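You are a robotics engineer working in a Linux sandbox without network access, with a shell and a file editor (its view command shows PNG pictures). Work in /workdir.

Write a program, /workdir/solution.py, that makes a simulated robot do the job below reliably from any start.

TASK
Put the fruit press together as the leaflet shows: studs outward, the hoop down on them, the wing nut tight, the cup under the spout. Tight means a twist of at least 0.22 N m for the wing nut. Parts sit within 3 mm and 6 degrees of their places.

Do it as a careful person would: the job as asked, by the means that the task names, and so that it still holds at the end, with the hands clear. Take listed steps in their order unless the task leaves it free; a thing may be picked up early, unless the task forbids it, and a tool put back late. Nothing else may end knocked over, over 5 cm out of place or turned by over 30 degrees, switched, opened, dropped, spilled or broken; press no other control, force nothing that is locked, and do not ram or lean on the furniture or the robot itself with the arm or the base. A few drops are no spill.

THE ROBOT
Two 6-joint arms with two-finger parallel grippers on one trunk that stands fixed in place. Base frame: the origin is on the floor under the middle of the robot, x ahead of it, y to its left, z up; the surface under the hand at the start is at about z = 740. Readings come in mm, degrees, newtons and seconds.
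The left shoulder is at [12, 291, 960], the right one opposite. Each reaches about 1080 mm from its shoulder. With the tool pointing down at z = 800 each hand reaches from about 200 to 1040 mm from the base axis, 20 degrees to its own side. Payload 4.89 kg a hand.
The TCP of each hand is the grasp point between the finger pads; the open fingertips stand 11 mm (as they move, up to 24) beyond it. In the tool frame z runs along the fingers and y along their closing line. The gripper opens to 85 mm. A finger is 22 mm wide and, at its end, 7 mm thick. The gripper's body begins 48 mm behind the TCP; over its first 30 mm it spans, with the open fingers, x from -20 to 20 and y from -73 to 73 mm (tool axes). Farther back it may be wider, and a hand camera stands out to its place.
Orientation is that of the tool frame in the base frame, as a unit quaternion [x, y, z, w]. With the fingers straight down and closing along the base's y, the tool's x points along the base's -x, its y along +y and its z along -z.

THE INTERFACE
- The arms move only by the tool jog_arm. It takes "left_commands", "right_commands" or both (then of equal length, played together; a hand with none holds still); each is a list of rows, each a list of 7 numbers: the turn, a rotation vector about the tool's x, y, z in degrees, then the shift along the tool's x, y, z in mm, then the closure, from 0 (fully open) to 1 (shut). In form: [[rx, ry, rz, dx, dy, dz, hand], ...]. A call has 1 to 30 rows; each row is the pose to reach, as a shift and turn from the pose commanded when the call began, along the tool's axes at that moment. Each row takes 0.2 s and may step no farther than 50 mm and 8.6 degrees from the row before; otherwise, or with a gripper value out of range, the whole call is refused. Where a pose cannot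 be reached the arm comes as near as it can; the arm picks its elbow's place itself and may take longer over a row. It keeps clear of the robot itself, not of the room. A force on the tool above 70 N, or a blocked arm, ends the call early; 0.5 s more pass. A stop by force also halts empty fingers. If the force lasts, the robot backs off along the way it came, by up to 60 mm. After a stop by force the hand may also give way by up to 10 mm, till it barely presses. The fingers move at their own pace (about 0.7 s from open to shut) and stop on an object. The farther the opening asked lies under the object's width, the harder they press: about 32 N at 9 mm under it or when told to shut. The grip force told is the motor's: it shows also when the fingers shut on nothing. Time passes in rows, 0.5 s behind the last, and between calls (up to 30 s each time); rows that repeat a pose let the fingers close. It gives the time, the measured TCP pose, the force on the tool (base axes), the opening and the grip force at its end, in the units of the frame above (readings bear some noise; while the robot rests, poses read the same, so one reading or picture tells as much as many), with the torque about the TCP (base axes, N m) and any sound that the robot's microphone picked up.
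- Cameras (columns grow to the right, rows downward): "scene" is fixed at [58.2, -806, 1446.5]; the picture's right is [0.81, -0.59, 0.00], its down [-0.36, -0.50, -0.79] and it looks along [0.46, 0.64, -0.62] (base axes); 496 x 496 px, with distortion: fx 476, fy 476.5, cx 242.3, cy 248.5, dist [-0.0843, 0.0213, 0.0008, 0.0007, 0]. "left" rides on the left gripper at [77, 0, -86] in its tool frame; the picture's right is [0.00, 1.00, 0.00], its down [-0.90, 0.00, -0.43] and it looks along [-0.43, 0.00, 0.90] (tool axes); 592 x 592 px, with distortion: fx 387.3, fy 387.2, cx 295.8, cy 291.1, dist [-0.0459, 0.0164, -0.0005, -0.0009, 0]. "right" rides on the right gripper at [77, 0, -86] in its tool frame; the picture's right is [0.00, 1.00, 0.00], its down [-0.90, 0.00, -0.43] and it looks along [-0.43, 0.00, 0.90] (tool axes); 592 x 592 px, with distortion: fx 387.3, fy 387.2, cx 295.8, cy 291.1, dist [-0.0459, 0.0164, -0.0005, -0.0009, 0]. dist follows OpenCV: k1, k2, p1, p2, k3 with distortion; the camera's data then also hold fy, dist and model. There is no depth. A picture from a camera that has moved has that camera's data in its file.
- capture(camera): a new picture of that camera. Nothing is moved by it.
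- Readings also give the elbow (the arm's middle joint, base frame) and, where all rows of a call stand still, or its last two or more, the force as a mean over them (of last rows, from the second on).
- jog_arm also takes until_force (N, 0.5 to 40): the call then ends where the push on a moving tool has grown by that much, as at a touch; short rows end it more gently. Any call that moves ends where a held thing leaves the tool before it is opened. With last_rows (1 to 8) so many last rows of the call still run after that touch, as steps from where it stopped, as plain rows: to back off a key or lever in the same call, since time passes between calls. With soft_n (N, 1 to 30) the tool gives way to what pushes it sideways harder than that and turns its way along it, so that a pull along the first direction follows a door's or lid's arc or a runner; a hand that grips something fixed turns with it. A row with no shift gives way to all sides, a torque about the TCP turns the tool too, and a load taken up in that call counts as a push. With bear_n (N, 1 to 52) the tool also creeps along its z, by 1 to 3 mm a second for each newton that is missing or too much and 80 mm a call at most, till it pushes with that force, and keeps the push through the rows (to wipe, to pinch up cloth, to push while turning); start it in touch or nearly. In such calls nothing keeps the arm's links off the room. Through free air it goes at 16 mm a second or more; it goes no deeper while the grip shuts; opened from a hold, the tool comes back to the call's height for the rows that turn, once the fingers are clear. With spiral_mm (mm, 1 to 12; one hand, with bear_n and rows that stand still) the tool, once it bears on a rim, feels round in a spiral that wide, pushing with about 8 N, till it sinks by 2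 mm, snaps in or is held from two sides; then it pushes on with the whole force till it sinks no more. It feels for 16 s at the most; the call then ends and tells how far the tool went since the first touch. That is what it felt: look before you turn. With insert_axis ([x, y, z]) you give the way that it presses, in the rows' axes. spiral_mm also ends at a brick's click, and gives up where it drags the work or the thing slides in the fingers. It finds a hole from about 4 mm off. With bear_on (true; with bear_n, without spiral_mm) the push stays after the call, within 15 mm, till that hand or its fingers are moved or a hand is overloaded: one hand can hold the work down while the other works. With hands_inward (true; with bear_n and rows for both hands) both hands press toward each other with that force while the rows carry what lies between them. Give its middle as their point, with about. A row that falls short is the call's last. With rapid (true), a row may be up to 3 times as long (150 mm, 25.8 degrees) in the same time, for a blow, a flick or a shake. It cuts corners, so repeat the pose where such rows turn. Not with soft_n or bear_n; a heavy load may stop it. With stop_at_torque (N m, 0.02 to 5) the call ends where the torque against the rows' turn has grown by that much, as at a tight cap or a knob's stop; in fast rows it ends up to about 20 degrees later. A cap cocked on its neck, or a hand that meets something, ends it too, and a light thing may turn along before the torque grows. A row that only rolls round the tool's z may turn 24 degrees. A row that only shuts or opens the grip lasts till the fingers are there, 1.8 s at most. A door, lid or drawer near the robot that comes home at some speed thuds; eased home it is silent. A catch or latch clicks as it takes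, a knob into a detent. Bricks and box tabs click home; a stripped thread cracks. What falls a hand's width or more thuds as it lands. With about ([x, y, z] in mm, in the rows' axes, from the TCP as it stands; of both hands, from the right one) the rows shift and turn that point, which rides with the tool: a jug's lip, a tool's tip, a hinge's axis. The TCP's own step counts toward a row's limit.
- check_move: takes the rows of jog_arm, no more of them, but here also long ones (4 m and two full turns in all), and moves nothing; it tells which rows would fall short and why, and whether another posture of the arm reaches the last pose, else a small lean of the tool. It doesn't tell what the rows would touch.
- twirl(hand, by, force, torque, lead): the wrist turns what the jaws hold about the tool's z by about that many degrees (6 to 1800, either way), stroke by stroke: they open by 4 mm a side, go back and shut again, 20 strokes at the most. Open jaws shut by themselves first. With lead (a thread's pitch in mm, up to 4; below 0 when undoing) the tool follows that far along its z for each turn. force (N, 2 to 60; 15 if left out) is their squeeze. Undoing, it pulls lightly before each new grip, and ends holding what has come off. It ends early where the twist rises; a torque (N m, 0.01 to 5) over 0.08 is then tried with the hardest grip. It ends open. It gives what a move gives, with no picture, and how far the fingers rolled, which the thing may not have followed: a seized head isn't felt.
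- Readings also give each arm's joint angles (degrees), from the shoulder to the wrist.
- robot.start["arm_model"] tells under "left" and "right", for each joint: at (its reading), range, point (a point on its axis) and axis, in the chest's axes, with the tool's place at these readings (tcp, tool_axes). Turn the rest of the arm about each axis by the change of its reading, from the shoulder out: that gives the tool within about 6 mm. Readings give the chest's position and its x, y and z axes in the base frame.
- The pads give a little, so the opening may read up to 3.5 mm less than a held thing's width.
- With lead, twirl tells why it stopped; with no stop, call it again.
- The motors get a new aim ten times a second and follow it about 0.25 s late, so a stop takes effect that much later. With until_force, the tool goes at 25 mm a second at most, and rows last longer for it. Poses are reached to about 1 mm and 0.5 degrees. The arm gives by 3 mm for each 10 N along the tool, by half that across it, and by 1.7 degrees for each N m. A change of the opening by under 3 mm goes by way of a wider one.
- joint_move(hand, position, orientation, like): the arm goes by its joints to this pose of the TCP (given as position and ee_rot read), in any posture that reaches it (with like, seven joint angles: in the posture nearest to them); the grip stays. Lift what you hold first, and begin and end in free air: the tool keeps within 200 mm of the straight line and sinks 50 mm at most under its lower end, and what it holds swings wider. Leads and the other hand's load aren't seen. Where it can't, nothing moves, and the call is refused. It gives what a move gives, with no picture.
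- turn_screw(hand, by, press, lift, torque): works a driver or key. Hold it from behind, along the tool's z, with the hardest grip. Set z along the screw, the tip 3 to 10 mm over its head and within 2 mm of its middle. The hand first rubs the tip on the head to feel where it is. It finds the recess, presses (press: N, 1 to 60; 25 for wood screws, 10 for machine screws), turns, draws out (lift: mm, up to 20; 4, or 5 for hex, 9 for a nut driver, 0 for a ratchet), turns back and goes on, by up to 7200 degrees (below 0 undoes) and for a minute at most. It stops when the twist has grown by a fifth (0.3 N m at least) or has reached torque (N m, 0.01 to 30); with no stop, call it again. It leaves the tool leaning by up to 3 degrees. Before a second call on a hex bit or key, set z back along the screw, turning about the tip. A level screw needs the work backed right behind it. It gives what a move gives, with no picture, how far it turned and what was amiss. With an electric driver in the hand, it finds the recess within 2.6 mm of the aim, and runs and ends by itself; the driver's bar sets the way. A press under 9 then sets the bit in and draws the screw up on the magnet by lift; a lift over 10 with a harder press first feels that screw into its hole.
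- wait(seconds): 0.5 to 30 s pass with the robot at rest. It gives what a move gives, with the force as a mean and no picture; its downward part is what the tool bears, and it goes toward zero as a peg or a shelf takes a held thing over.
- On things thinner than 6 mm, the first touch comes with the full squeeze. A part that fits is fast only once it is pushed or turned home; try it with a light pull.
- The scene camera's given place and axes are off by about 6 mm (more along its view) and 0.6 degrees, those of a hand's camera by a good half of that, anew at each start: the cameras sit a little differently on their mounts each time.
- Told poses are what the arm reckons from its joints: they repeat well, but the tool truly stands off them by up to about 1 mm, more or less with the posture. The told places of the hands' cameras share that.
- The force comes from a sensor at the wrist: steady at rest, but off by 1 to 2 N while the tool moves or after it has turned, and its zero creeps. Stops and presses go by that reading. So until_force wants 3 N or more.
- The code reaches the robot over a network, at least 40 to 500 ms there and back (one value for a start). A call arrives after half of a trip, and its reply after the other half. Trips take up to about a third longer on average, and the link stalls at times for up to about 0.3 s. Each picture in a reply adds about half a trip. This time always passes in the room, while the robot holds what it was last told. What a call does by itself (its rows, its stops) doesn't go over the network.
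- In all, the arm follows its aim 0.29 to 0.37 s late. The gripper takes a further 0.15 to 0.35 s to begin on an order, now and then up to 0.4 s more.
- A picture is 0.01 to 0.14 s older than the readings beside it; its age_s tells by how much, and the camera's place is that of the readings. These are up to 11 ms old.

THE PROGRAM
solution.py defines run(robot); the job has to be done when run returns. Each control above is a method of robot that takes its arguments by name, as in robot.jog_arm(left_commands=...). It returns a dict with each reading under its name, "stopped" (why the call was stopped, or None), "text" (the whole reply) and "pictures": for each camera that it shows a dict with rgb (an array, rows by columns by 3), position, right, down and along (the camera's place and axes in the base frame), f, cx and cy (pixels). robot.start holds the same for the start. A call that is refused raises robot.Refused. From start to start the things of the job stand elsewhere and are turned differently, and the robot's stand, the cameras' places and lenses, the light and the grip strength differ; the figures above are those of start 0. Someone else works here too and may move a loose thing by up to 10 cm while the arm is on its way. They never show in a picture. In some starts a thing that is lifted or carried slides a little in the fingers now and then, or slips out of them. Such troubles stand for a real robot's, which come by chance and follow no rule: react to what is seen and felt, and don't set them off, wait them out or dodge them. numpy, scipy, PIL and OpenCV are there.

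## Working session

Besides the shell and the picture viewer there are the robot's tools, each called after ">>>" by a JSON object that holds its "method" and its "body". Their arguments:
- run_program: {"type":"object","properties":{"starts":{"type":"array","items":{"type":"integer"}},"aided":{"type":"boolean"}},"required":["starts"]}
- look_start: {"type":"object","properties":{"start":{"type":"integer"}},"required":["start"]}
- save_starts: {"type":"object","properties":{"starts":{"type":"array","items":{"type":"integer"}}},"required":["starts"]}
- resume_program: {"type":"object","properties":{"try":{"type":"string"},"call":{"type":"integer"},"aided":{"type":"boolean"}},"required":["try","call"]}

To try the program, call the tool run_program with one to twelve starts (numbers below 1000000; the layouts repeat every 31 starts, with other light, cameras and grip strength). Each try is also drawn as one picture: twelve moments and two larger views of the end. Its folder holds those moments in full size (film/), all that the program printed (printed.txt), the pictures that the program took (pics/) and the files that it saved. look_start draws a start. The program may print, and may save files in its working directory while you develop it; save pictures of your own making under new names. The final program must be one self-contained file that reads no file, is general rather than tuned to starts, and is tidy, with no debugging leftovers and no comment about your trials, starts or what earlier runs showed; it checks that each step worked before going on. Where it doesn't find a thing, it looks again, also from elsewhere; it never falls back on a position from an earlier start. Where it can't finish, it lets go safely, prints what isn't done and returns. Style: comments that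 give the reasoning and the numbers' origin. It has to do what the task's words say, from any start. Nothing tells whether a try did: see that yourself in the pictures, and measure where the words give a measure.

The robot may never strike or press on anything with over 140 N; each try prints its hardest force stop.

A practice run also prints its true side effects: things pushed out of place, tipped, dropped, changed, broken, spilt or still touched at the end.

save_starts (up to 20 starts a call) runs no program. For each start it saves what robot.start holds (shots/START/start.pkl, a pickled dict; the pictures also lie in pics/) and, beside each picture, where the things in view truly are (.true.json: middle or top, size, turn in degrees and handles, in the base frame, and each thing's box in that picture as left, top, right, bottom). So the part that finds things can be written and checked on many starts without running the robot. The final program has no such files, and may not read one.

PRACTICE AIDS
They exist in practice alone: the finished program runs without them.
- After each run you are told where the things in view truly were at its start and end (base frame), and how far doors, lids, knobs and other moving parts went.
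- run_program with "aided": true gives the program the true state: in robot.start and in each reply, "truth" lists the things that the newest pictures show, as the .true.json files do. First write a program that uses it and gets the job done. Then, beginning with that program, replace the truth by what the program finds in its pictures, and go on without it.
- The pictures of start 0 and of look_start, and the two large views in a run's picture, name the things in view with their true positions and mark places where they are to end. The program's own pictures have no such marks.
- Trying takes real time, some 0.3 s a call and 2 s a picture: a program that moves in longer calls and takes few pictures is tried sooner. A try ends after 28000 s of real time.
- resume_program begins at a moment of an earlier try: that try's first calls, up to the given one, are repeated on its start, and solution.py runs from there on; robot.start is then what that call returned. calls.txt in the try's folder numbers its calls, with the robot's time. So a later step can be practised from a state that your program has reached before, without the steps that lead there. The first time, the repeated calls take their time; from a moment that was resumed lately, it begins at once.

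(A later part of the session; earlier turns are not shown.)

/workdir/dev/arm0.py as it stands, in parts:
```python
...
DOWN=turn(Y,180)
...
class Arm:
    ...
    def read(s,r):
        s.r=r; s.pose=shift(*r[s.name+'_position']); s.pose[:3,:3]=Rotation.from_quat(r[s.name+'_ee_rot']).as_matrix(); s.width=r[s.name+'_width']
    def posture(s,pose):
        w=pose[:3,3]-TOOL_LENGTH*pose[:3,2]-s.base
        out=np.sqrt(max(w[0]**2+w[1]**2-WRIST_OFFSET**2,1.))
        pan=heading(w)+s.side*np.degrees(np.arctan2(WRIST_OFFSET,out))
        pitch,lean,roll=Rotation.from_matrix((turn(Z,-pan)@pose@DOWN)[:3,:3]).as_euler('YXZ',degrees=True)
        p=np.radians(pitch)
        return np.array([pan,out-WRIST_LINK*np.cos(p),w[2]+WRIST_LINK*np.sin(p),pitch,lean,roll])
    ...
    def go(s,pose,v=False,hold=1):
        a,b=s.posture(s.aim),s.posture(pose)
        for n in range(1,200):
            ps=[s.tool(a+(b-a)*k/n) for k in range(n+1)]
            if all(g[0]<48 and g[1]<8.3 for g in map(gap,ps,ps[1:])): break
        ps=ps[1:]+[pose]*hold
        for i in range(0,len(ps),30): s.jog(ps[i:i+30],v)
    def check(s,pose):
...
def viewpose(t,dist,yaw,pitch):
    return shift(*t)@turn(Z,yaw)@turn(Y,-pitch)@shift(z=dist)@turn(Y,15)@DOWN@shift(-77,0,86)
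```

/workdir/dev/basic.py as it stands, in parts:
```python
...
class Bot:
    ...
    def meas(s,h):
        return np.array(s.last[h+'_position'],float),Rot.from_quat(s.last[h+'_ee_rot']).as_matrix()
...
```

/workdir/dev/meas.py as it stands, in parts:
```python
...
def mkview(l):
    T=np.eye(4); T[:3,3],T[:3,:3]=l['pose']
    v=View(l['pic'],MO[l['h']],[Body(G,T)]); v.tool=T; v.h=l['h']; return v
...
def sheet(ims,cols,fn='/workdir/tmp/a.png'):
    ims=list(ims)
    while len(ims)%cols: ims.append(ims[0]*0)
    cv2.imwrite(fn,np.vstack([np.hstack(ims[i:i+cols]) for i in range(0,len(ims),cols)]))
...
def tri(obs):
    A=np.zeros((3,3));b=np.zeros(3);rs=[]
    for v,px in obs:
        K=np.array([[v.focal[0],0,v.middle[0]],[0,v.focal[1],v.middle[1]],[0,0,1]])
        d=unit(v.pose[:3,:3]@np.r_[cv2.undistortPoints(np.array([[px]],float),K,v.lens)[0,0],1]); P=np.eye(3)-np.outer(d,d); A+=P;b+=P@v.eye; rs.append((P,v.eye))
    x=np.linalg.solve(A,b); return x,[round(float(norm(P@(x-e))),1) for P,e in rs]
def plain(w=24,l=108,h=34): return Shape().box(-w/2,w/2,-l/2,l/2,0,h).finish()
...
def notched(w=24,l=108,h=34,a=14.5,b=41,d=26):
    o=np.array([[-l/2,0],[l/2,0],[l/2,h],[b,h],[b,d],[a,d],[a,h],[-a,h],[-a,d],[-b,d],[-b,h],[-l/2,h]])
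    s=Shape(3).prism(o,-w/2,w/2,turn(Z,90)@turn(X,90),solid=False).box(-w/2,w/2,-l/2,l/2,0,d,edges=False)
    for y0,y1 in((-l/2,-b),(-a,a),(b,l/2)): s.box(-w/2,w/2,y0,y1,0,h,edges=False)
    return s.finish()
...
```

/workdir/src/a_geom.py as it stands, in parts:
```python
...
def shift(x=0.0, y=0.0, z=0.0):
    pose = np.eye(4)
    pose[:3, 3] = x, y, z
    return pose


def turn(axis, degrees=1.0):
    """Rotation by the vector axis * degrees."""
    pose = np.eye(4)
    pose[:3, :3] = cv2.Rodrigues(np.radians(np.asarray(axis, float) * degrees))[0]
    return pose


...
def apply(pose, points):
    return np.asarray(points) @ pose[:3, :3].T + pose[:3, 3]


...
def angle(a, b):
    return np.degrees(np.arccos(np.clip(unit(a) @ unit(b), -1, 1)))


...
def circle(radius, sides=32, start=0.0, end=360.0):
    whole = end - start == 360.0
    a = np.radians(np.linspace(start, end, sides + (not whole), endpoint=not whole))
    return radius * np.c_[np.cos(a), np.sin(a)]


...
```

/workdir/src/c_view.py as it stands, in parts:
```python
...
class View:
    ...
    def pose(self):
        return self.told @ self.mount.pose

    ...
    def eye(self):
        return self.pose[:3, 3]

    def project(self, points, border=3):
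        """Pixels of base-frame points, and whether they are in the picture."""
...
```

```bash
cd /workdir; D=$(ls -d runs/*_start0 | tail -1); echo $D; grep -v 'every row is in reach' $D/printed.txt | cut -c1-250 | head -70
```

```text
runs/007_start0
[-2.05607372e+01  4.76696116e+02  2.82800000e+02 -6.36110936e-15
  0.00000000e+00  2.05607372e+01] (np.float64(2.842170943040401e-14), np.float64(0.0))
225 0 0 150 left hand would fall short: row 3 (row 3: the arm would meet the robot's body; short by 7.0 mm and 1.0 degrees; no clear posture reaches the last pose from here; it does with the tool turned by [-9.0, 12.0, 0.0] degrees about the 
225 0 90 150 left hand would fall short: row 3 (row 3: the arm would meet the robot's body; short by 4.0 mm and 2.0 degrees; no clear posture reaches the last pose from here; it does with the tool turned by [9.0, -12.0, 0.0] degrees about the 
225 0 -90 150 left hand would fall short: row 3 (row 3: the arm would meet the robot's body; short by 4.0 mm and 1.0 degrees; no clear posture reaches the last pose from here; it does with the tool turned by [-9.0, 12.0, 0.0] degrees about the 
225 0 160 150 left hand would fall short: row 3 (row 3: joint 6 at its end (1 is at the shoulder); short by 7.0 mm and 23.0 degrees; no clear posture reaches the last pose from here; it does with the tool turned by [14.0, 4.0, 0.0] degrees abou
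225 -20 0 78 left hand would fall short: row 3 (row 3: the arm would meet the robot's body; short by 62.0 mm and 10.0 degrees; no clear posture reaches the last pose from here; it does with the tool turned by [14.0, -3.0, 4.0] degrees about th
225 -20 90 78 left hand would fall short: row 3 (row 3: the arm would meet the robot's body; short by 63.0 mm and 32.0 degrees; another posture of the arm reaches the last pose)
225 -20 -90 78 left hand would fall short: row 3 (row 3: the arm would meet the robot's body; short by 61.0 mm and 14.0 degrees; another posture of the arm reaches the last pose)
225 -20 160 78 left hand would fall short: row 3 (row 3: the arm would meet the robot's body; short by 26.0 mm and 91.0 degrees; another posture of the arm reaches the last pose)
225 20 160 224 left hand would fall short: row 3 (row 3: joint 6 at its end (1 is at the shoulder); short by 9.0 mm and 27.0 degrees; another posture of the arm reaches the last pose)
260 0 160 177 left hand would fall short: row 3 (row 3: joint 6 at its end (1 is at the shoulder); short by 7.0 mm and 24.0 degrees; another posture of the arm reaches the last pose)
260 -20 0 91 left hand would fall short: row 3 (row 3: the arm would meet the robot's body; short by 46.0 mm and 7.0 degrees; no clear posture reaches the last pose from here; it does with the tool turned by [-8.0, 13.0, 0.0] degrees about the
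260 -20 90 91 left hand would fall short: row 3 (row 3: the arm would meet the robot's body; short by 46.0 mm and 23.0 degrees; another posture of the arm reaches the last pose)
260 -20 -90 91 left hand would fall short: row 3 (row 3: the arm would meet the robot's body; short by 44.0 mm and 12.0 degrees; another posture of the arm reaches the last pose)
260 -20 160 91 left hand would fall short: row 3 (row 3: the arm would meet the robot's body; short by 18.0 mm and 68.0 degrees; another posture of the arm reaches the last pose)
260 20 160 257 left hand would fall short: row 3 (row 3: joint 6 at its end (1 is at the shoulder); short by 8.0 mm and 27.0 degrees; another posture of the arm reaches the last pose)
300 0 160 211 left hand would fall short: row 3 (row 3: joint 6 at its end (1 is at the shoulder); short by 6.0 mm and 24.0 degrees; another posture of the arm reaches the last pose)
300 -20 0 120 left hand would fall short: row 3 (row 3: the arm would meet the robot's body; short by 23.0 mm and 3.0 degrees; no clear posture reaches the last pose from here; it does with the tool turned by [-13.0, -6.0, -5.0] degrees about t
300 -20 90 120 left hand would fall short: row 3 (row 3: the arm would meet the robot's body; short by 24.0 mm and 13.0 degrees; no clear posture reaches the last pose from here; it does with the tool turned by [7.0, -13.0, 0.0] degrees about th
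300 -20 -90 120 left hand would fall short: row 3 (row 3: the arm would meet the robot's body; short by 23.0 mm and 7.0 degrees; no clear posture reaches the last pose from here; it does with the tool turned by [-7.0, 13.0, 0.0] degrees about the
300 -20 160 120 left hand would fall short: row 3 (row 3: the arm would meet the robot's body; short by 9.0 mm and 38.0 degrees; no clear posture reaches the last pose from here; it does with the tool turned by [11.0, -9.0, 2.0] degrees about the
300 20 160 296 left hand would fall short: row 3 (row 3: joint 6 at its end (1 is at the shoulder); short by 7.0 mm and 27.0 degrees; another posture of the arm reaches the last pose)
REAL 12.590076684951782
right [ 450. -600.  950.] [-0.3  0.5  0.5] [-0.11 -0.11 -0.  ] [0.6, 0.3, -0.1] 85.1 11.8
right [ 450. -600.  800.] [-0.1  0.4  0.8] [-0.11  0.   -0.  ] [0.0, 0.0, 0.2] 85.1 13.7
right [ 450. -600.  800.] [-0.1  0.4  0.6] [-0.11  0.   -0.  ] [-0.1, 0.0, 0.2] 85.1 14.9
right [ 450. -600.  800.] [-0.1  0.4  0.6] [-0.11  0.   -0.  ] [0.3, 0.2, 0.4] 85.1 16.2
right [ 450.3 -600.   800. ] [ 0.2 -0.2  0.4] [-0.11  0.   -0.  ] [0.0, -0.1, 0.4] 85.1 17.5
right [ 450.6 -600.   800. ] [-0.1 -0.2  0.4] [-0.11  0.   -0.  ] [-0.2, 0.3, 0.4] 85.1 18.7
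right [ 450.9 -600.   800. ] [-0.4 -0.2  0.4] [-0.11  0.   -0.  ] [0.0, -0.2, 0.4] 85.1 20.0
right [ 450.9 -599.5  800. ] [0.3 0.3 0.5] [-0.11  0.   -0.  ] [0.3, 0.2, 0.4] 85.1 21.2
right [ 450.9 -600.   800. ] [0.3 0.7 0.5] [-0.11  0.   -0.  ] [0.1, 0.4, 0.1] 85.1 22.5
right [ 450.9 -600.   799. ] [0.3 0.8 0.3] [-0.11  0.   -0.  ] [0.1, 0.0, 0.1] 85.1 23.7
right [ 450.9 -600.   800. ] [0.3 0.7 0.5] [-0.11  0.   -0.  ] [0.4, 0.6, 0.2] 85.1 24.9
right [ 452.9 -600.   800. ] [0.3 0.6 0.4] [-0.11  0.   -0.  ] [0.0, 0.4, -0.2] 85.1 26.2
right [ 450.9 -600.   800. ] [0.6 0.2 0.6] [-0.11  0.   -0.  ] [0.5, 0.2, -0.5] 85.1 27.4
right [ 450.9 -600.   790. ] [-0.1  0.8  0.3] [-0.11  0.   -0.  ] [-0.3, 0.5, -0.1] 85.1 28.7
right [ 450.9 -600.   800. ] [-0.   0.9  0.1] [-0.11  0.   -0.  ] [-0.1, -0.1, -0.5] 85.1 29.9
right [ 450.9 -600.   830. ] [-0.   0.9  0. ] [-0.11  0.   -0.  ] [0.4, 0.2, 0.2] 85.1 31.2
right [ 450.9 -600.   800. ] [0.4 0.4 0.6] [-0.11  0.   -0.  ] [0.5, -0.2, 0.2] 85.1 32.4
right [ 450.9 -600.   830. ] [0.3 0.4 0.3] [-0.11  0.   -0.  ] [0.0, 0.5, -0.5] 85.1 33.6
right [ 450.9 -600.   800. ] [-0.1  0.9  0.3] [-0.11  0.   -0.  ] [0.4, 0.0, -0.3] 85.1 34.9
right [ 450. -600.  775.] [0.5 0.4 0.9] [-0.11  0.   -0.  ] [0.5, 0.2, 0.4] 85.1 36.7
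right [ 450. -600.  745.] [0.6 0.2 5.6] [0. 0. 0.] [0.3, -0.2, 0.9] 85.1 39.6
OFF 5.635601121442175 0.0 d in row 10 (right hand): the force on the tool changed by as much as was asked; the commanded pose now lies on the row's line, as far along as the tool got
right [ 450.6 -599.8  750.6] [0.  0.1 0.1] [-0.11  0.    0.  ] [0.1, -0.2, 1.1] 85.1 41.0
right [ 450. -600.  775.] [-0.3  0.3  0.3] [-0.11  0.   -0.  ] [0.2, 0.1, -0.4] 59.1 42.8
right [ 450. -600.  745.] [-0.2 -0.1 13.9] [0. 0. 0.] [0.5, 0.6, 1.1] 59.1 45.1
OFF 13.901798444805598 0.0 d in row 8 (right hand): the force on the tool changed by as much as was asked; the commanded pose now lies on the row's line, as far along as the tool got
right [ 449.8 -600.1  758.9] [0.  0.  0.1] [-0.11  0.    0.  ] [0.1, -0.2, 1.1] 59.1 46.5
right [ 450. -600.  775.] [-0.2 -0.1  0.1] [0. 0. 0.] [-0.4, 0.5, -0.2] 42.3 48.4
right [ 450. -600.  745.] [-0.4  0.  17. ] [0. 0. 0.] [-0.2, -0.5, 1.3] 42.3 50.4
OFF 17.00470523119998 0.0 d in row 7 (right hand): the force on the tool changed by as much as was asked; the commanded pose now lies on the row's line, as far along as the tool got
right [ 449.6 -600.   762. ] [0.  0.1 0. ] [0. 0. 0.] [-0.4, -0.6, 0.5] 42.3 51.8
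right [ 450. -600.  775.] [-0.1 -0.1  0. ] [0. 0. 0.] [-0.5, -0.8, 0.3] 21.3 53.7
right [ 450. -600.  745.] [ 0.1 -0.2 19.1] [0. 0. 0.] [0.4, 0.2, 1.5] 21.3 55.5
OFF 19.10130885567795 0.0 d in row 6 (right hand): the force on the tool changed by as much as was asked; the commanded pose now lies on the row's line, as far along as the tool got
right [ 450.1 -600.2  764.1] [-0.1  0.   0. ] [0. 0. 0.] [0.0, 0.6, 0.9] 21.3 57.0
right [ 450. -600.  775.] [-0.2  0.   0. ] [0. 0. 0.] [0.4, 0.4, -0.1] 0.0 58.8
right [ 450. -600.  745.] [-0.1  0.3 18.6] [0. 0. 0.] [0.3, -0.5, 1.6] 0.0 60.6
OFF 18.60268797781656 0.0 d in row 6 (right hand): the force on the tool changed by as much as was asked; the commanded pose now lies on the row's line, as far along as the tool got
right [ 449.9 -599.7  763.6] [0. 0. 0.] [0. 0. 0.] [0.0, -0.4, 0.6] 0.0 62.1
right [ 500. -450. 1000.] [ 0.   0.  -0.2] [0.11 0.   0.  ] [-0.7, -0.1, 0.6] 84.8 64.4
right [ 600. -330. 1080.] [0.  0.8 0. ] [0.11 0.11 0.  ] [-0.3, -0.4, 0.3] 84.8 66.2
left [ 550.8  -50.9 1262.9] [-0.08  0.47  0.4 ] [0.1  0.07 0.06] [-2.0, -1.3, 2.4] 85.1 69.9
right [ 600. -330. 1080.] [-0.5  0.2  0. ] [ 0.   0.  -0.1] [2.9, -1.1, 4.4] 84.8 73.1
right [ 600. -330. 1080.] [-0.5  0.2  0. ] [ 0.    0.   -0.02] [2.9, -0.8, 4.6] 46.8 75.9
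right [ 600. -330. 1080.] [-0.5  0.2  0. ] [ 0.    0.   -0.02] [2.7, -0.8, 4.4] 26.0 78.4
right [ 600. -330. 1080.] [-0.5  0.2  0. ] [ 0.   0.  -0.1] [2.9, -0.9, 4.7] 8.1 80.8
```

```bash
cd /workdir; cat > tmp/t.py <<'E'
exec(open('/workdir/dev/meas.py').read())
L=pickle.load(open('runs/007_start0/log.pkl','rb'))
ims=[]
def rect(v,T,ax,u0,u1,w0,w1,k,step=20):
    u,w=np.meshgrid(np.arange(u0,u1,1/k),np.arange(w0,w1,1/k))
    P=apply(T,u[...,None]*ax[0]+w[...,None]*ax[1]); px=v.project(P)[0].astype(np.float32)
    im=cv2.remap((255*(v.rgb[:,:,::-1]/255.)**.55).astype(np.uint8),px,None,cv2.INTER_CUBIC)
    for a in range(u0,u1,step):
        for b in range(w0,w1,step): cv2.circle(im,(int((a-u0)*k),int((b-w0)*k)),1,(0,255,0),-1)
        if a%(2*step)==0: cv2.putText(im,str(a),(int((a-u0)*k)-10,12),0,.4,(0,0,255))
    for b in range(w0,w1,2*step): cv2.putText(im,str(b),(0,int((b-w0)*k)+4),0,.4,(0,0,255))
    return im
for i,ax in ((0,(X,Z)),(1,(Y,Z)),(2,(Y,Z)),(3,(Y,Z))):
    ims.append(rect(mkview(L[i]),L[i]['R'],ax,-120,140,-220,40,2))
for i in (4,):ims.append(rect(mkview(L[i]),L[i]['R'],(Y,Z),-120,140,-220,40,2))
for i in (5,6,7,8): ims.append(cv2.resize(L[i]['pic']['rgb'][::-1,::-1,::-1],(520,520)))
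sheet(ims,3)
E
python3 tmp/t.py
```

```text
(no output)
```

View /workdir/tmp/a.png

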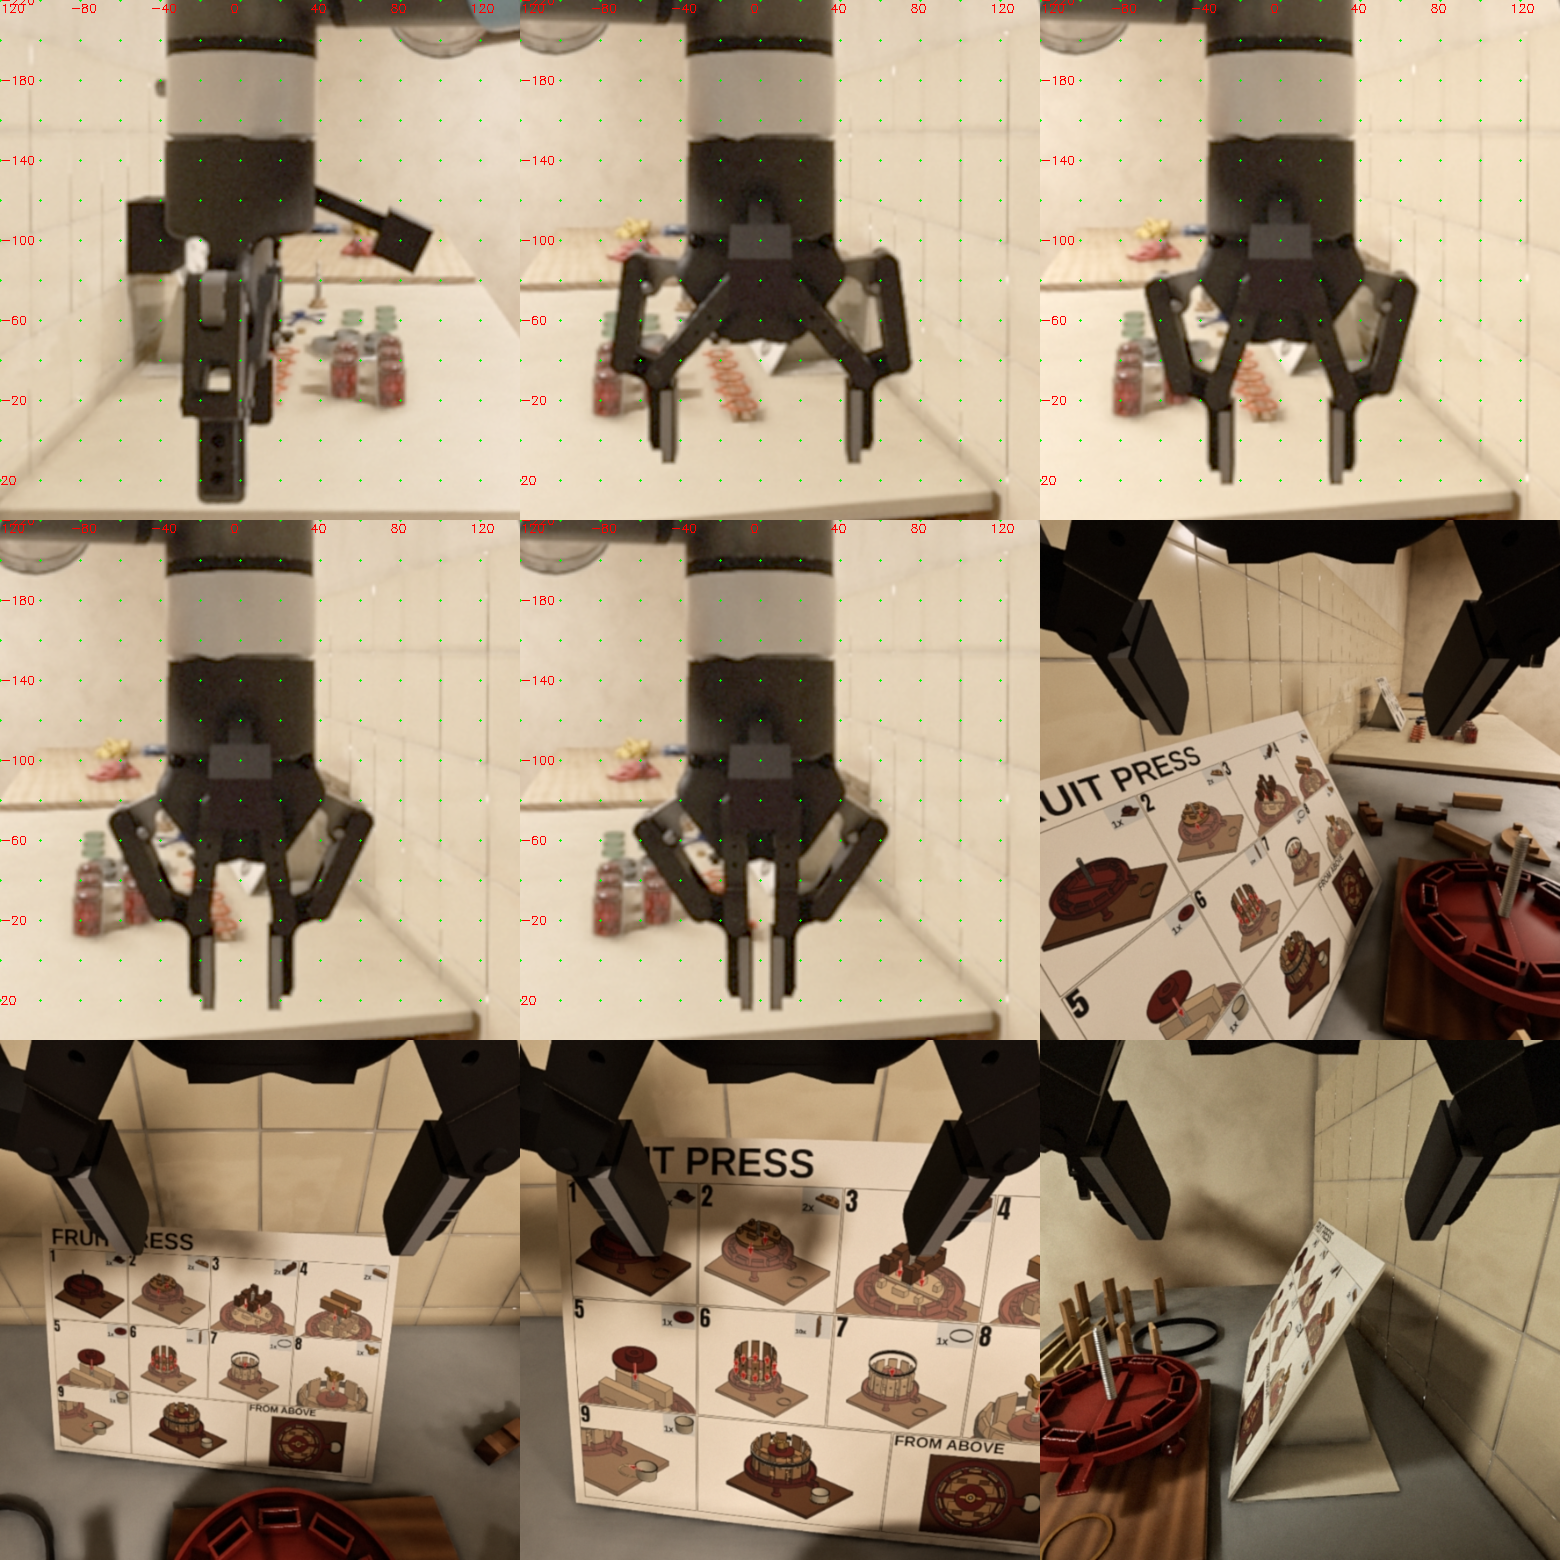

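```bash
cd /workdir; cat > tmp/t.py <<'E'
exec(open('/workdir/dev/meas.py').read())
L=pickle.load(open('runs/007_start0/log.pkl','rb'))
a,b=mkview(L[6]),mkview(L[8]); u=lambda x,y:(591-x*592/520,591-y*592/520)
for p,q in (((372,442),(190,459)),((398,198),(345,222)),((42,182),(278,178))): print(tri([(a,u(*p)),(b,u(*q))]))
def onz(v,px,z=740):
    K=np.array([[v.focal[0],0,v.middle[0]],[0,v.focal[1],v.middle[1]],[0,0,1]])
    d=v.pose[:3,:3]@np.r_[cv2.undistortPoints(np.array([[px]],float),K,v.lens)[0,0],1]; return (v.eye+d*(z-v.eye[2])/d[2]).round(0)
print(onz(a,u(54,410)),onz(b,u(358,451)),'left end',onz(b,u(200,246)),'back',onz(a,u(480,290)),onz(b,u(500,490)))
E
python3 tmp/t.py
cat > dev/e4.py <<'E'
def look_at(a,t,dist,yaw,pitch):
    c=[]
    for dy in range(-120,121,10):
        for p in range(5,66,5):
            for dd in (1,.85):
                T=viewpose(t,dist*dd,yaw+dy,p); q=a.posture(T)
                if 175<np.hypot(q[1],q[2])<805 and abs(q[5])<165:
                    c.append((angle((turn(Z,yaw)@turn(Y,-pitch))[:3,2],(turn(Z,yaw+dy)@turn(Y,-p))[:3,2])+.15*abs(dy)+(1-dd)*40,len(c),T))
    return min(c)[2]
def run(robot):
    L,R=Arm(robot,'left'),Arm(robot,'right'); t0=time.time(); log=[]; truth={}
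    def note(r):
        for t in r.get('truth',[]): truth[(t['name'],tuple(t['centre']))]=dict(t,at=len(log))
    note(robot.start)
    p=[t for t in robot.start['truth'] if t['name']=='press base'][0]; S=np.array(p['centre'][:2]+[0])+[0,38,0]
    def shot(tag,a,t,*k):
        a.go(look_at(a,S+t,*k))
        r=robot.capture(camera=a.name); log.append(dict(tag=tag,h=a.name,pic=r['pictures'][a.name],pose=(a.pose[:3,3],a.pose[:3,:3]),w=a.width)); note(r)
    park=lambda a:a.go(shift(430,S[1]+a.side*470,1100)@DOWN)
    park(R)
    for a in (L,R):
        s=a.side
        for k in ((330,-90*s,30),(330,0,12),(330,70*s,35)): shot('press',a,[0,-10,815],*k)
        V=[([-190,40,770],430,-40,22),([-150,260,770],450,-100,28),([70,260,770],450,-25,20),([50,460,770],450,25,20),([-140,400,770],450,90,28),([-170,470,770],450,0,15),([-170,230,770],450,15,15)] if s>0 else \
          [([-190,-140,760],430,-20,15),([70,-300,760],450,25,18),([60,-500,760],450,-25,18),([-100,-380,760],460,-80,25),([-170,-460,760],450,10,15)]
        for k in V: shot('survey',a,*k)
        park(a)
    pickle.dump(dict(log=log,truth=list(truth.values()),start=robot.start),open('log.pkl','wb'))
    print('REAL',t0,time.time()-t0)
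E
cat src/a_geom.py dev/arm0.py dev/e4.py > solution.py; sed -i 's/for i in range(0,len(ps),30): s.jog(ps\[i:i+30\],v)/for i in range(0,len(ps),20): s.jog(ps[i:i+20],v)/' solution.py dev/arm0.py
```

```text
(array([ 736.57028792, -158.12030716,  744.62106937]), [0.7, 0.7])
(array([ 885.54546031, -168.80827699, 1004.39970106]), [0.0, 0.0])
(array([ 924.89606041,  245.3912536 , 1002.53389342]), [2.6, 2.6])
[778. 264. 740.] [ 924. -178.  740.] left end [761. 663. 740.] back [1017. -436.  740.] [1045. -249.  740.]
```

>>> {"method": "run_program", "body": {"starts": [6,7,8,28], "aided": true}}

```text
start 6: the program ran to its end; ended at 64 s after 39 calls; force stops 0; side effects: none; picture: runs/008_start6/film.png
truly, at the start (base frame, mm): press base middle [911.0, -102.0, 825.0], turned -91.0 degrees; basket stave middle [805.0, 375.0, 789.0], turned -29.0 degrees; basket stave middle [979.0, 154.0, 789.0], turned -168.0 degrees; basket stave middle [665.0, 242.0, 789.0], turned -60.0 degrees; basket stave middle [713.0, 405.0, 789.0], turned 36.0 degrees; basket stave middle [679.0, 186.0, 789.0], turned 138.0 degrees; basket stave middle [830.0, 271.0, 789.0], turned 97.0 degrees; basket stave middle [676.0, 311.0, 789.0], turned -100.0 degrees; basket stave middle [890.0, 139.0, 789.0], turned 13.0 degrees; basket stave middle [756.0, 95.0, 799.0], turned -107.0 degrees; basket stave middle [795.0, 434.0, 789.0], turned -21.0 degrees; iron hoop middle [955.0, 305.0, 748.0], turned -179.0 degrees; half round board middle [796.0, -400.0, 754.0], turned -85.0 degrees; notched block middle [917.0, -506.0, 757.0], turned 74.0 degrees; plain block middle [801.0, -296.0, 757.0], turned 84.0 degrees; half round board middle [1062.0, -547.0, 754.0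], turned -64.0 degrees
truly, at the end (base frame, mm): press base middle [911.0, -102.0, 825.0], turned -91.0 degrees; basket stave middle [805.0, 375.0, 789.0], turned -29.0 degrees; basket stave middle [979.0, 154.0, 789.0], turned -168.0 degrees; basket stave middle [665.0, 242.0, 789.0], turned -60.0 degrees; basket stave middle [713.0, 405.0, 789.0], turned 36.0 degrees; basket stave middle [679.0, 186.0, 789.0], turned 138.0 degrees; basket stave middle [830.0, 271.0, 789.0], turned 97.0 degrees; basket stave middle [676.0, 311.0, 789.0], turned -100.0 degrees; basket stave middle [890.0, 139.0, 789.0], turned 13.0 degrees; basket stave middle [756.0, 95.0, 799.0], turned -107.0 degrees; basket stave middle [795.0, 434.0, 789.0], turned -21.0 degrees; iron hoop middle [955.0, 305.0, 748.0], turned -179.0 degrees; half round board middle [796.0, -400.0, 754.0], turned -85.0 degrees; notched block middle [917.0, -506.0, 757.0], turned 74.0 degrees; plain block middle [801.0, -296.0, 757.0], turned 84.0 degrees; half round board middle [1062.0, -547.0, 754.0], turned -64.0 degrees
REAL 1797976908.1933825 79.17968201637268

start 7: the program ran to its end; ended at 71 s after 39 calls; force stops 0; side effects: none; picture: runs/008_start7/film.png
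truly, at the start (base frame, mm): press base middle [770.0, 144.0, 825.0], turned -90.0 degrees; basket stave middle [542.0, 504.0, 789.0], turned -65.0 degrees; basket stave middle [736.0, 442.0, 752.0], turned 83.0 degrees; basket stave middle [661.0, 596.0, 789.0], turned -13.0 degrees; basket stave middle [799.0, 604.0, 789.0], turned -12.0 degrees; basket stave middle [543.0, 347.0, 789.0], turned -148.0 degrees; basket stave middle [633.0, 650.0, 789.0], turned -127.0 degrees; basket stave middle [808.0, 694.0, 789.0], turned 1.0 degrees; basket stave middle [526.0, 439.0, 789.0], turned 124.0 degrees; basket stave middle [698.0, 330.0, 789.0], turned 75.0 degrees; basket stave middle [762.0, 337.0, 789.0], turned -69.0 degrees; iron hoop middle [795.0, 465.0, 748.0], turned -90.0 degrees; half round board middle [571.0, -176.0, 754.0], turned 73.0 degrees; notched block middle [931.0, -52.0, 757.0], turned -75.0 degrees; plain block middle [887.0, -157.0, 757.0], turned -47.0 degrees; half round board middle [708.0, -170.0, 754.0], turned -114.0 degrees
truly, at the end (base frame, mm): press base middle [770.0, 144.0, 825.0], turned -90.0 degrees; basket stave middle [542.0, 504.0, 789.0], turned -65.0 degrees; basket stave middle [736.0, 442.0, 752.0], turned 83.0 degrees; basket stave middle [661.0, 596.0, 789.0], turned -13.0 degrees; basket stave middle [799.0, 604.0, 789.0], turned -12.0 degrees; basket stave middle [543.0, 347.0, 789.0], turned -148.0 degrees; basket stave middle [633.0, 650.0, 789.0], turned -127.0 degrees; basket stave middle [808.0, 694.0, 789.0], turned 1.0 degrees; basket stave middle [526.0, 439.0, 789.0], turned 124.0 degrees; basket stave middle [698.0, 330.0, 789.0], turned 75.0 degrees; basket stave middle [762.0, 337.0, 789.0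], turned -69.0 degrees; iron hoop middle [795.0, 465.0, 748.0], turned -90.0 degrees; half round board middle [571.0, -176.0, 754.0], turned 73.0 degrees; notched block middle [931.0, -52.0, 757.0], turned -75.0 degrees; plain block middle [887.0, -157.0, 757.0], turned -47.0 degrees; half round board middle [708.0, -170.0, 754.0], turned -114.0 degrees
REAL 1797976908.3990226 82.96273493766785

start 8: the program ran to its end; ended at 77 s after 39 calls; force stops 0; side effects: none; picture: runs/008_start8/film.png
truly, at the start (base frame, mm): press base middle [820.0, 194.0, 825.0], turned -90.0 degrees; basket stave middle [629.0, 727.0, 789.0], turned -121.0 degrees; basket stave middle [727.0, 576.0, 789.0], turned 80.0 degrees; basket stave middle [586.0, 422.0, 789.0], turned -80.0 degrees; basket stave middle [771.0, 377.0, 747.0], turned 75.0 degrees; basket stave middle [596.0, 562.0, 789.0], turned 31.0 degrees; basket stave middle [746.0, 683.0, 789.0], turned -115.0 degrees; basket stave middle [698.0, 700.0, 789.0], turned -33.0 degrees; basket stave middle [619.0, 369.0, 789.0], turned -157.0 degrees; basket stave middle [864.0, 401.0, 748.0], turned -86.0 degrees; basket stave middle [743.0, 438.0, 789.0], turned 5.0 degrees; iron hoop middle [872.0, 550.0, 748.0], turned -3.0 degrees; half round board middle [645.0, -250.0, 754.0], turned 117.0 degrees; notched block middle [601.0, -61.0, 757.0], turned -175.0 degrees; plain block middle [953.0, -268.0, 757.0], turned -167.0 degrees; half round board middle [804.0, -69.0, 754.0], turned -70.0 degrees
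truly, at the end (base frame, mm): press base middle [820.0, 194.0, 825.0], turned -90.0 degrees; basket stave middle [629.0, 727.0, 789.0], turned -121.0 degrees; basket stave middle [727.0, 576.0, 789.0], turned 80.0 degrees; basket stave middle [586.0, 422.0, 789.0], turned -80.0 degrees; basket stave middle [771.0, 377.0, 747.0], turned 75.0 degrees; basket stave middle [596.0, 562.0, 789.0], turned 31.0 degrees; basket stave middle [746.0, 683.0, 789.0], turned -115.0 degrees; basket stave middle [698.0, 700.0, 789.0], turned -33.0 degrees; basket stave middle [619.0, 369.0, 789.0], turned -157.0 degrees; basket stave middle [864.0, 401.0, 748.0], turned -86.0 degrees; basket stave middle [743.0, 438.0, 789.0], turned 5.0 degrees; iron hoop middle [872.0, 550.0, 748.0], turned -3.0 degrees; half round board middle [645.0, -250.0, 754.0], turned 117.0 degrees; notched block middle [601.0, -61.0, 757.0], turned -175.0 degrees; plain block middle [953.0, -268.0, 757.0], turned -167.0 degrees; half round board middle [804.0, -69.0, 754.0], turned -70.0 degrees
REAL 1797976906.11518 89.17481017112732

start 28: the program ran to its end; ended at 66 s after 39 calls; force stops 0; side effects: none; picture: runs/008_start28/film.png
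truly, at the start (base frame, mm): press base middle [790.0, -61.0, 825.0], turned -88.0 degrees; basket stave middle [752.0, 375.0, 752.0], turned 122.0 degrees; basket stave middle [733.0, 384.0, 756.0], turned 126.0 degrees; basket stave middle [859.0, 152.0, 789.0], turned 56.0 degrees; basket stave middle [798.0, 138.0, 789.0], turned -106.0 degrees; basket stave middle [713.0, 196.0, 789.0], turned -136.0 degrees; basket stave middle [612.0, 297.0, 799.0], turned 109.0 degrees; basket stave middle [529.0, 201.0, 789.0], turned -72.0 degrees; basket stave middle [637.0, 496.0, 789.0], turned 126.0 degrees; basket stave middle [725.0, 408.0, 789.0], turned -59.0 degrees; basket stave middle [558.0, -59.0, 789.0], turned -122.0 degrees; iron hoop middle [881.0, 313.0, 748.0], turned -108.0 degrees; half round board middle [573.0, -375.0, 754.0], turned 66.0 degrees; notched block middle [591.0, -256.0, 757.0], turned 87.0 degrees; plain block middle [827.0, -357.0, 757.0], turned -90.0 degrees; half round board middle [707.0, -318.0, 754.0], turned -91.0 degrees
truly, at the end (base frame, mm): press base middle [790.0, -61.0, 825.0], turned -88.0 degrees; basket stave middle [752.0, 375.0, 752.0], turned 122.0 degrees; basket stave middle [733.0, 384.0, 756.0], turned 126.0 degrees; basket stave middle [859.0, 152.0, 789.0], turned 56.0 degrees; basket stave middle [798.0, 138.0, 789.0], turned -106.0 degrees; basket stave middle [713.0, 196.0, 789.0], turned -136.0 degrees; basket stave middle [612.0, 297.0, 799.0], turned 109.0 degrees; basket stave middle [529.0, 201.0, 789.0], turned -72.0 degrees; basket stave middle [637.0, 496.0, 789.0], turned 126.0 degrees; basket stave middle [725.0, 408.0, 789.0], turned -59.0 degrees; basket stave middle [558.0, -59.0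, 789.0], turned -122.0 degrees; iron hoop middle [881.0, 313.0, 748.0], turned -108.0 degrees; half round board middle [573.0, -375.0, 754.0], turned 66.0 degrees; notched block middle [591.0, -256.0, 757.0], turned 87.0 degrees; plain block middle [827.0, -357.0, 757.0], turned -90.0 degrees; half round board middle [707.0, -318.0, 754.0], turned -91.0 degrees
REAL 1797976908.5152707 80.34984636306763
```

```bash
cd /workdir; tail -n 3 runs/*/printed.txt | grep -A3 -E 'start(6|7|8|28)/' | cut -c1-200; df -h /workdir | tail -1
```

```text
==> runs/008_start28/printed.txt <==
REAL 1797976908.5152707 80.34984636306763

==> runs/008_start6/printed.txt <==
REAL 1797976908.1933825 79.17968201637268

==> runs/008_start7/printed.txt <==
REAL 1797976908.3990226 82.96273493766785

==> runs/008_start8/printed.txt <==
REAL 1797976906.11518 89.17481017112732
/dev/vda        252G  1.8G   80G   3% /
```

```bash
cd /workdir; python3 - <<'E'
import pickle,cv2,numpy as np
L=pickle.load(open('runs/008_start28/log.pkl','rb'))['log']
ims=[]
for i,l in enumerate(L):
    if i in (1,11): continue
    im=cv2.resize(l['pic']['rgb'][::-1,::-1,::-1],(420,420),interpolation=cv2.INTER_AREA); cv2.putText(im,f"{i} {l['tag']}",(2,14),0,.5,(0,255,0)); ims.append(im)
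cv2.imwrite('tmp/a.png',np.vstack([np.hstack(ims[i:i+4]) for i in range(0,len(ims),4)]))
E
```

```text
(no output)
```

View /workdir/tmp/a.png

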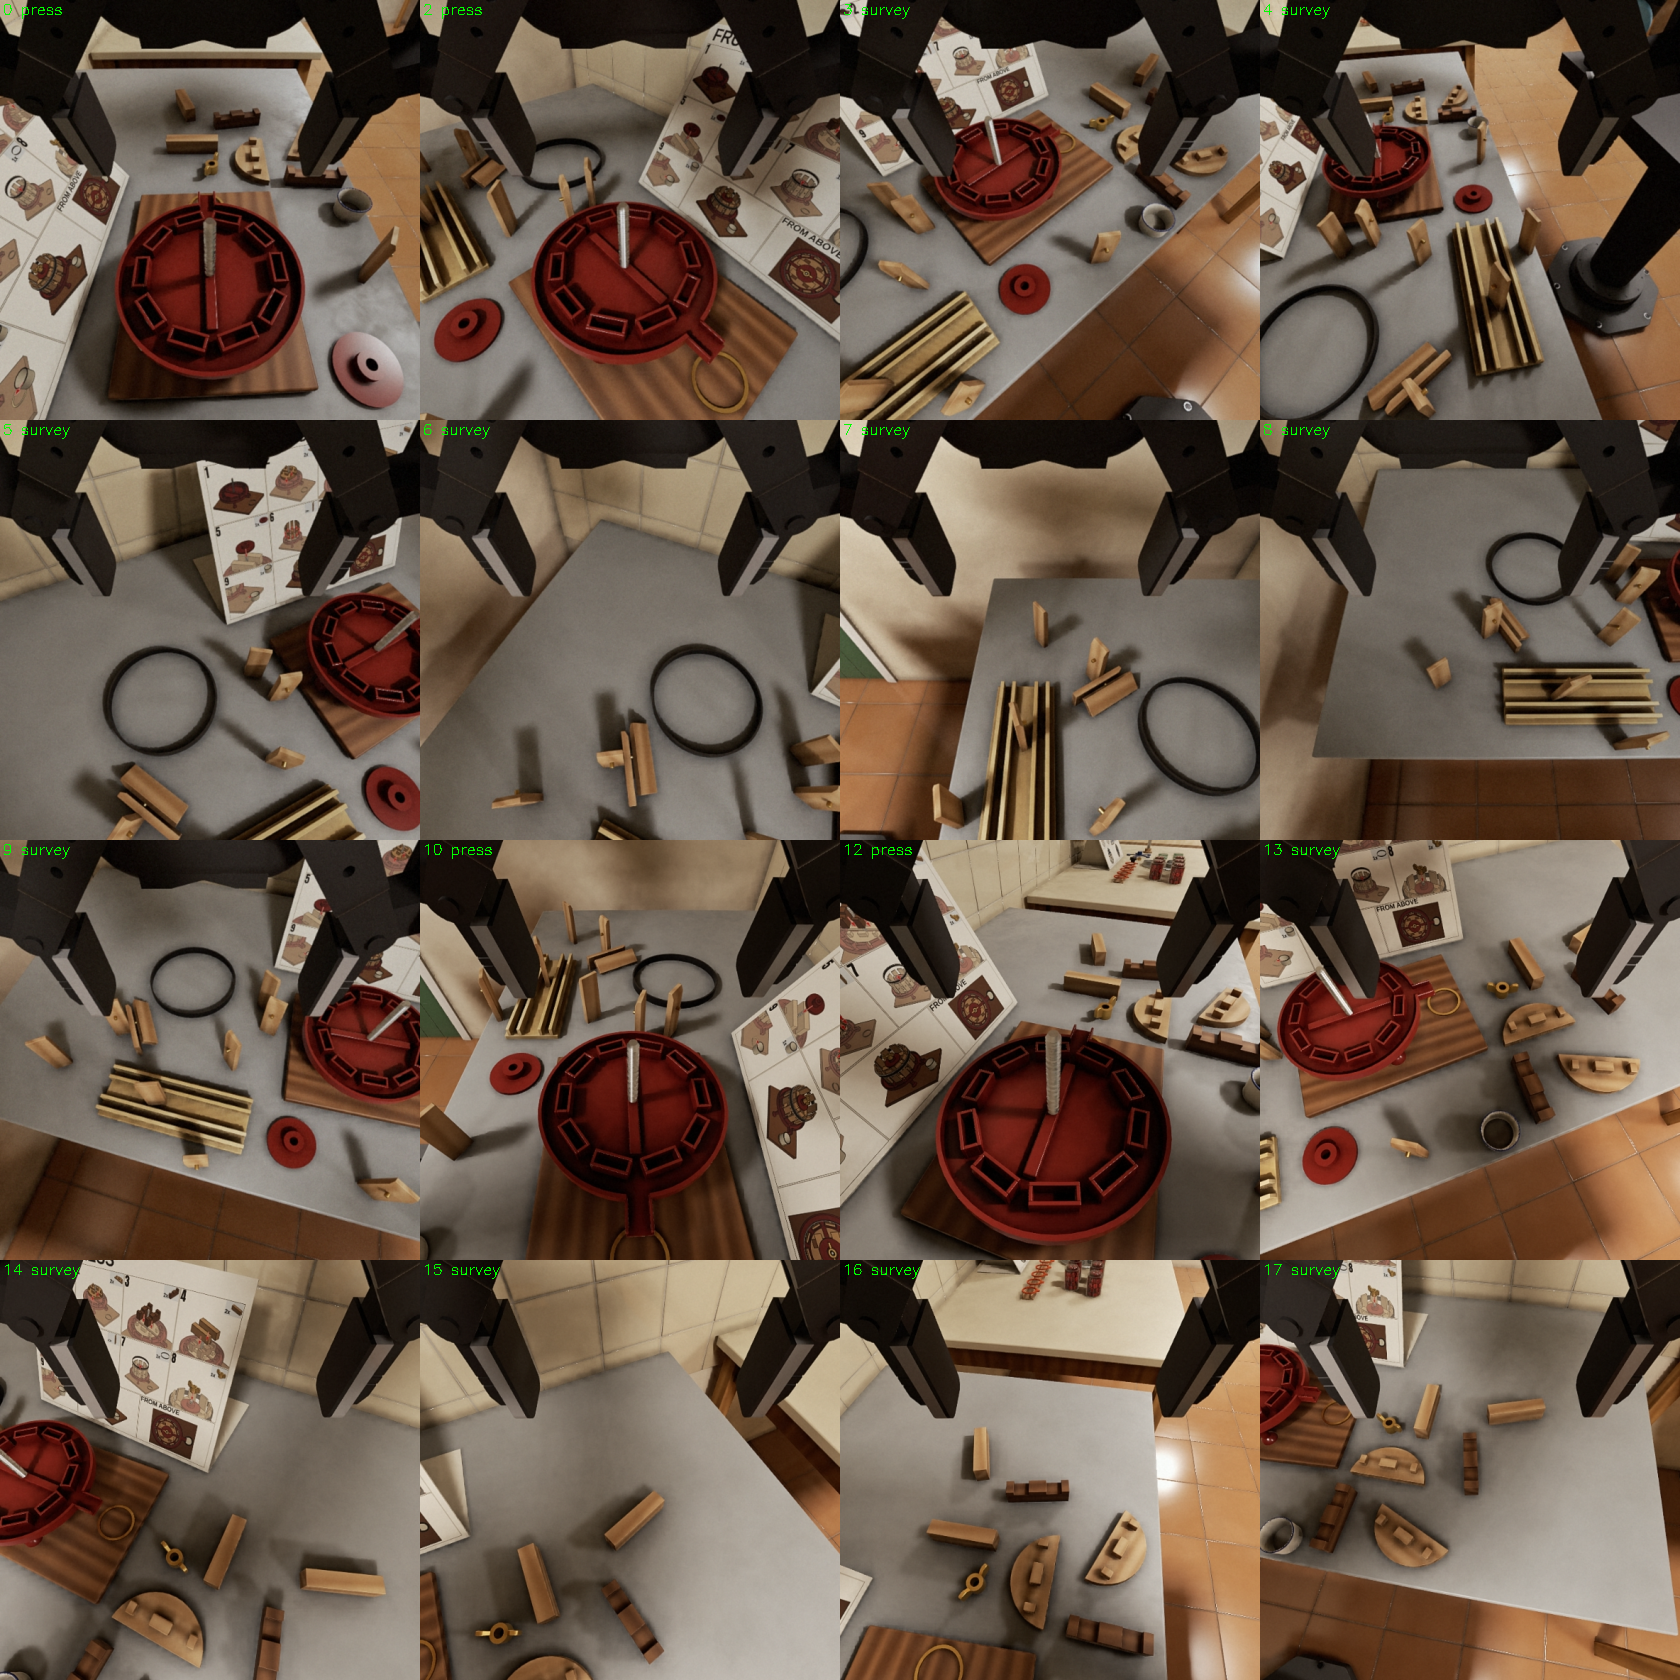

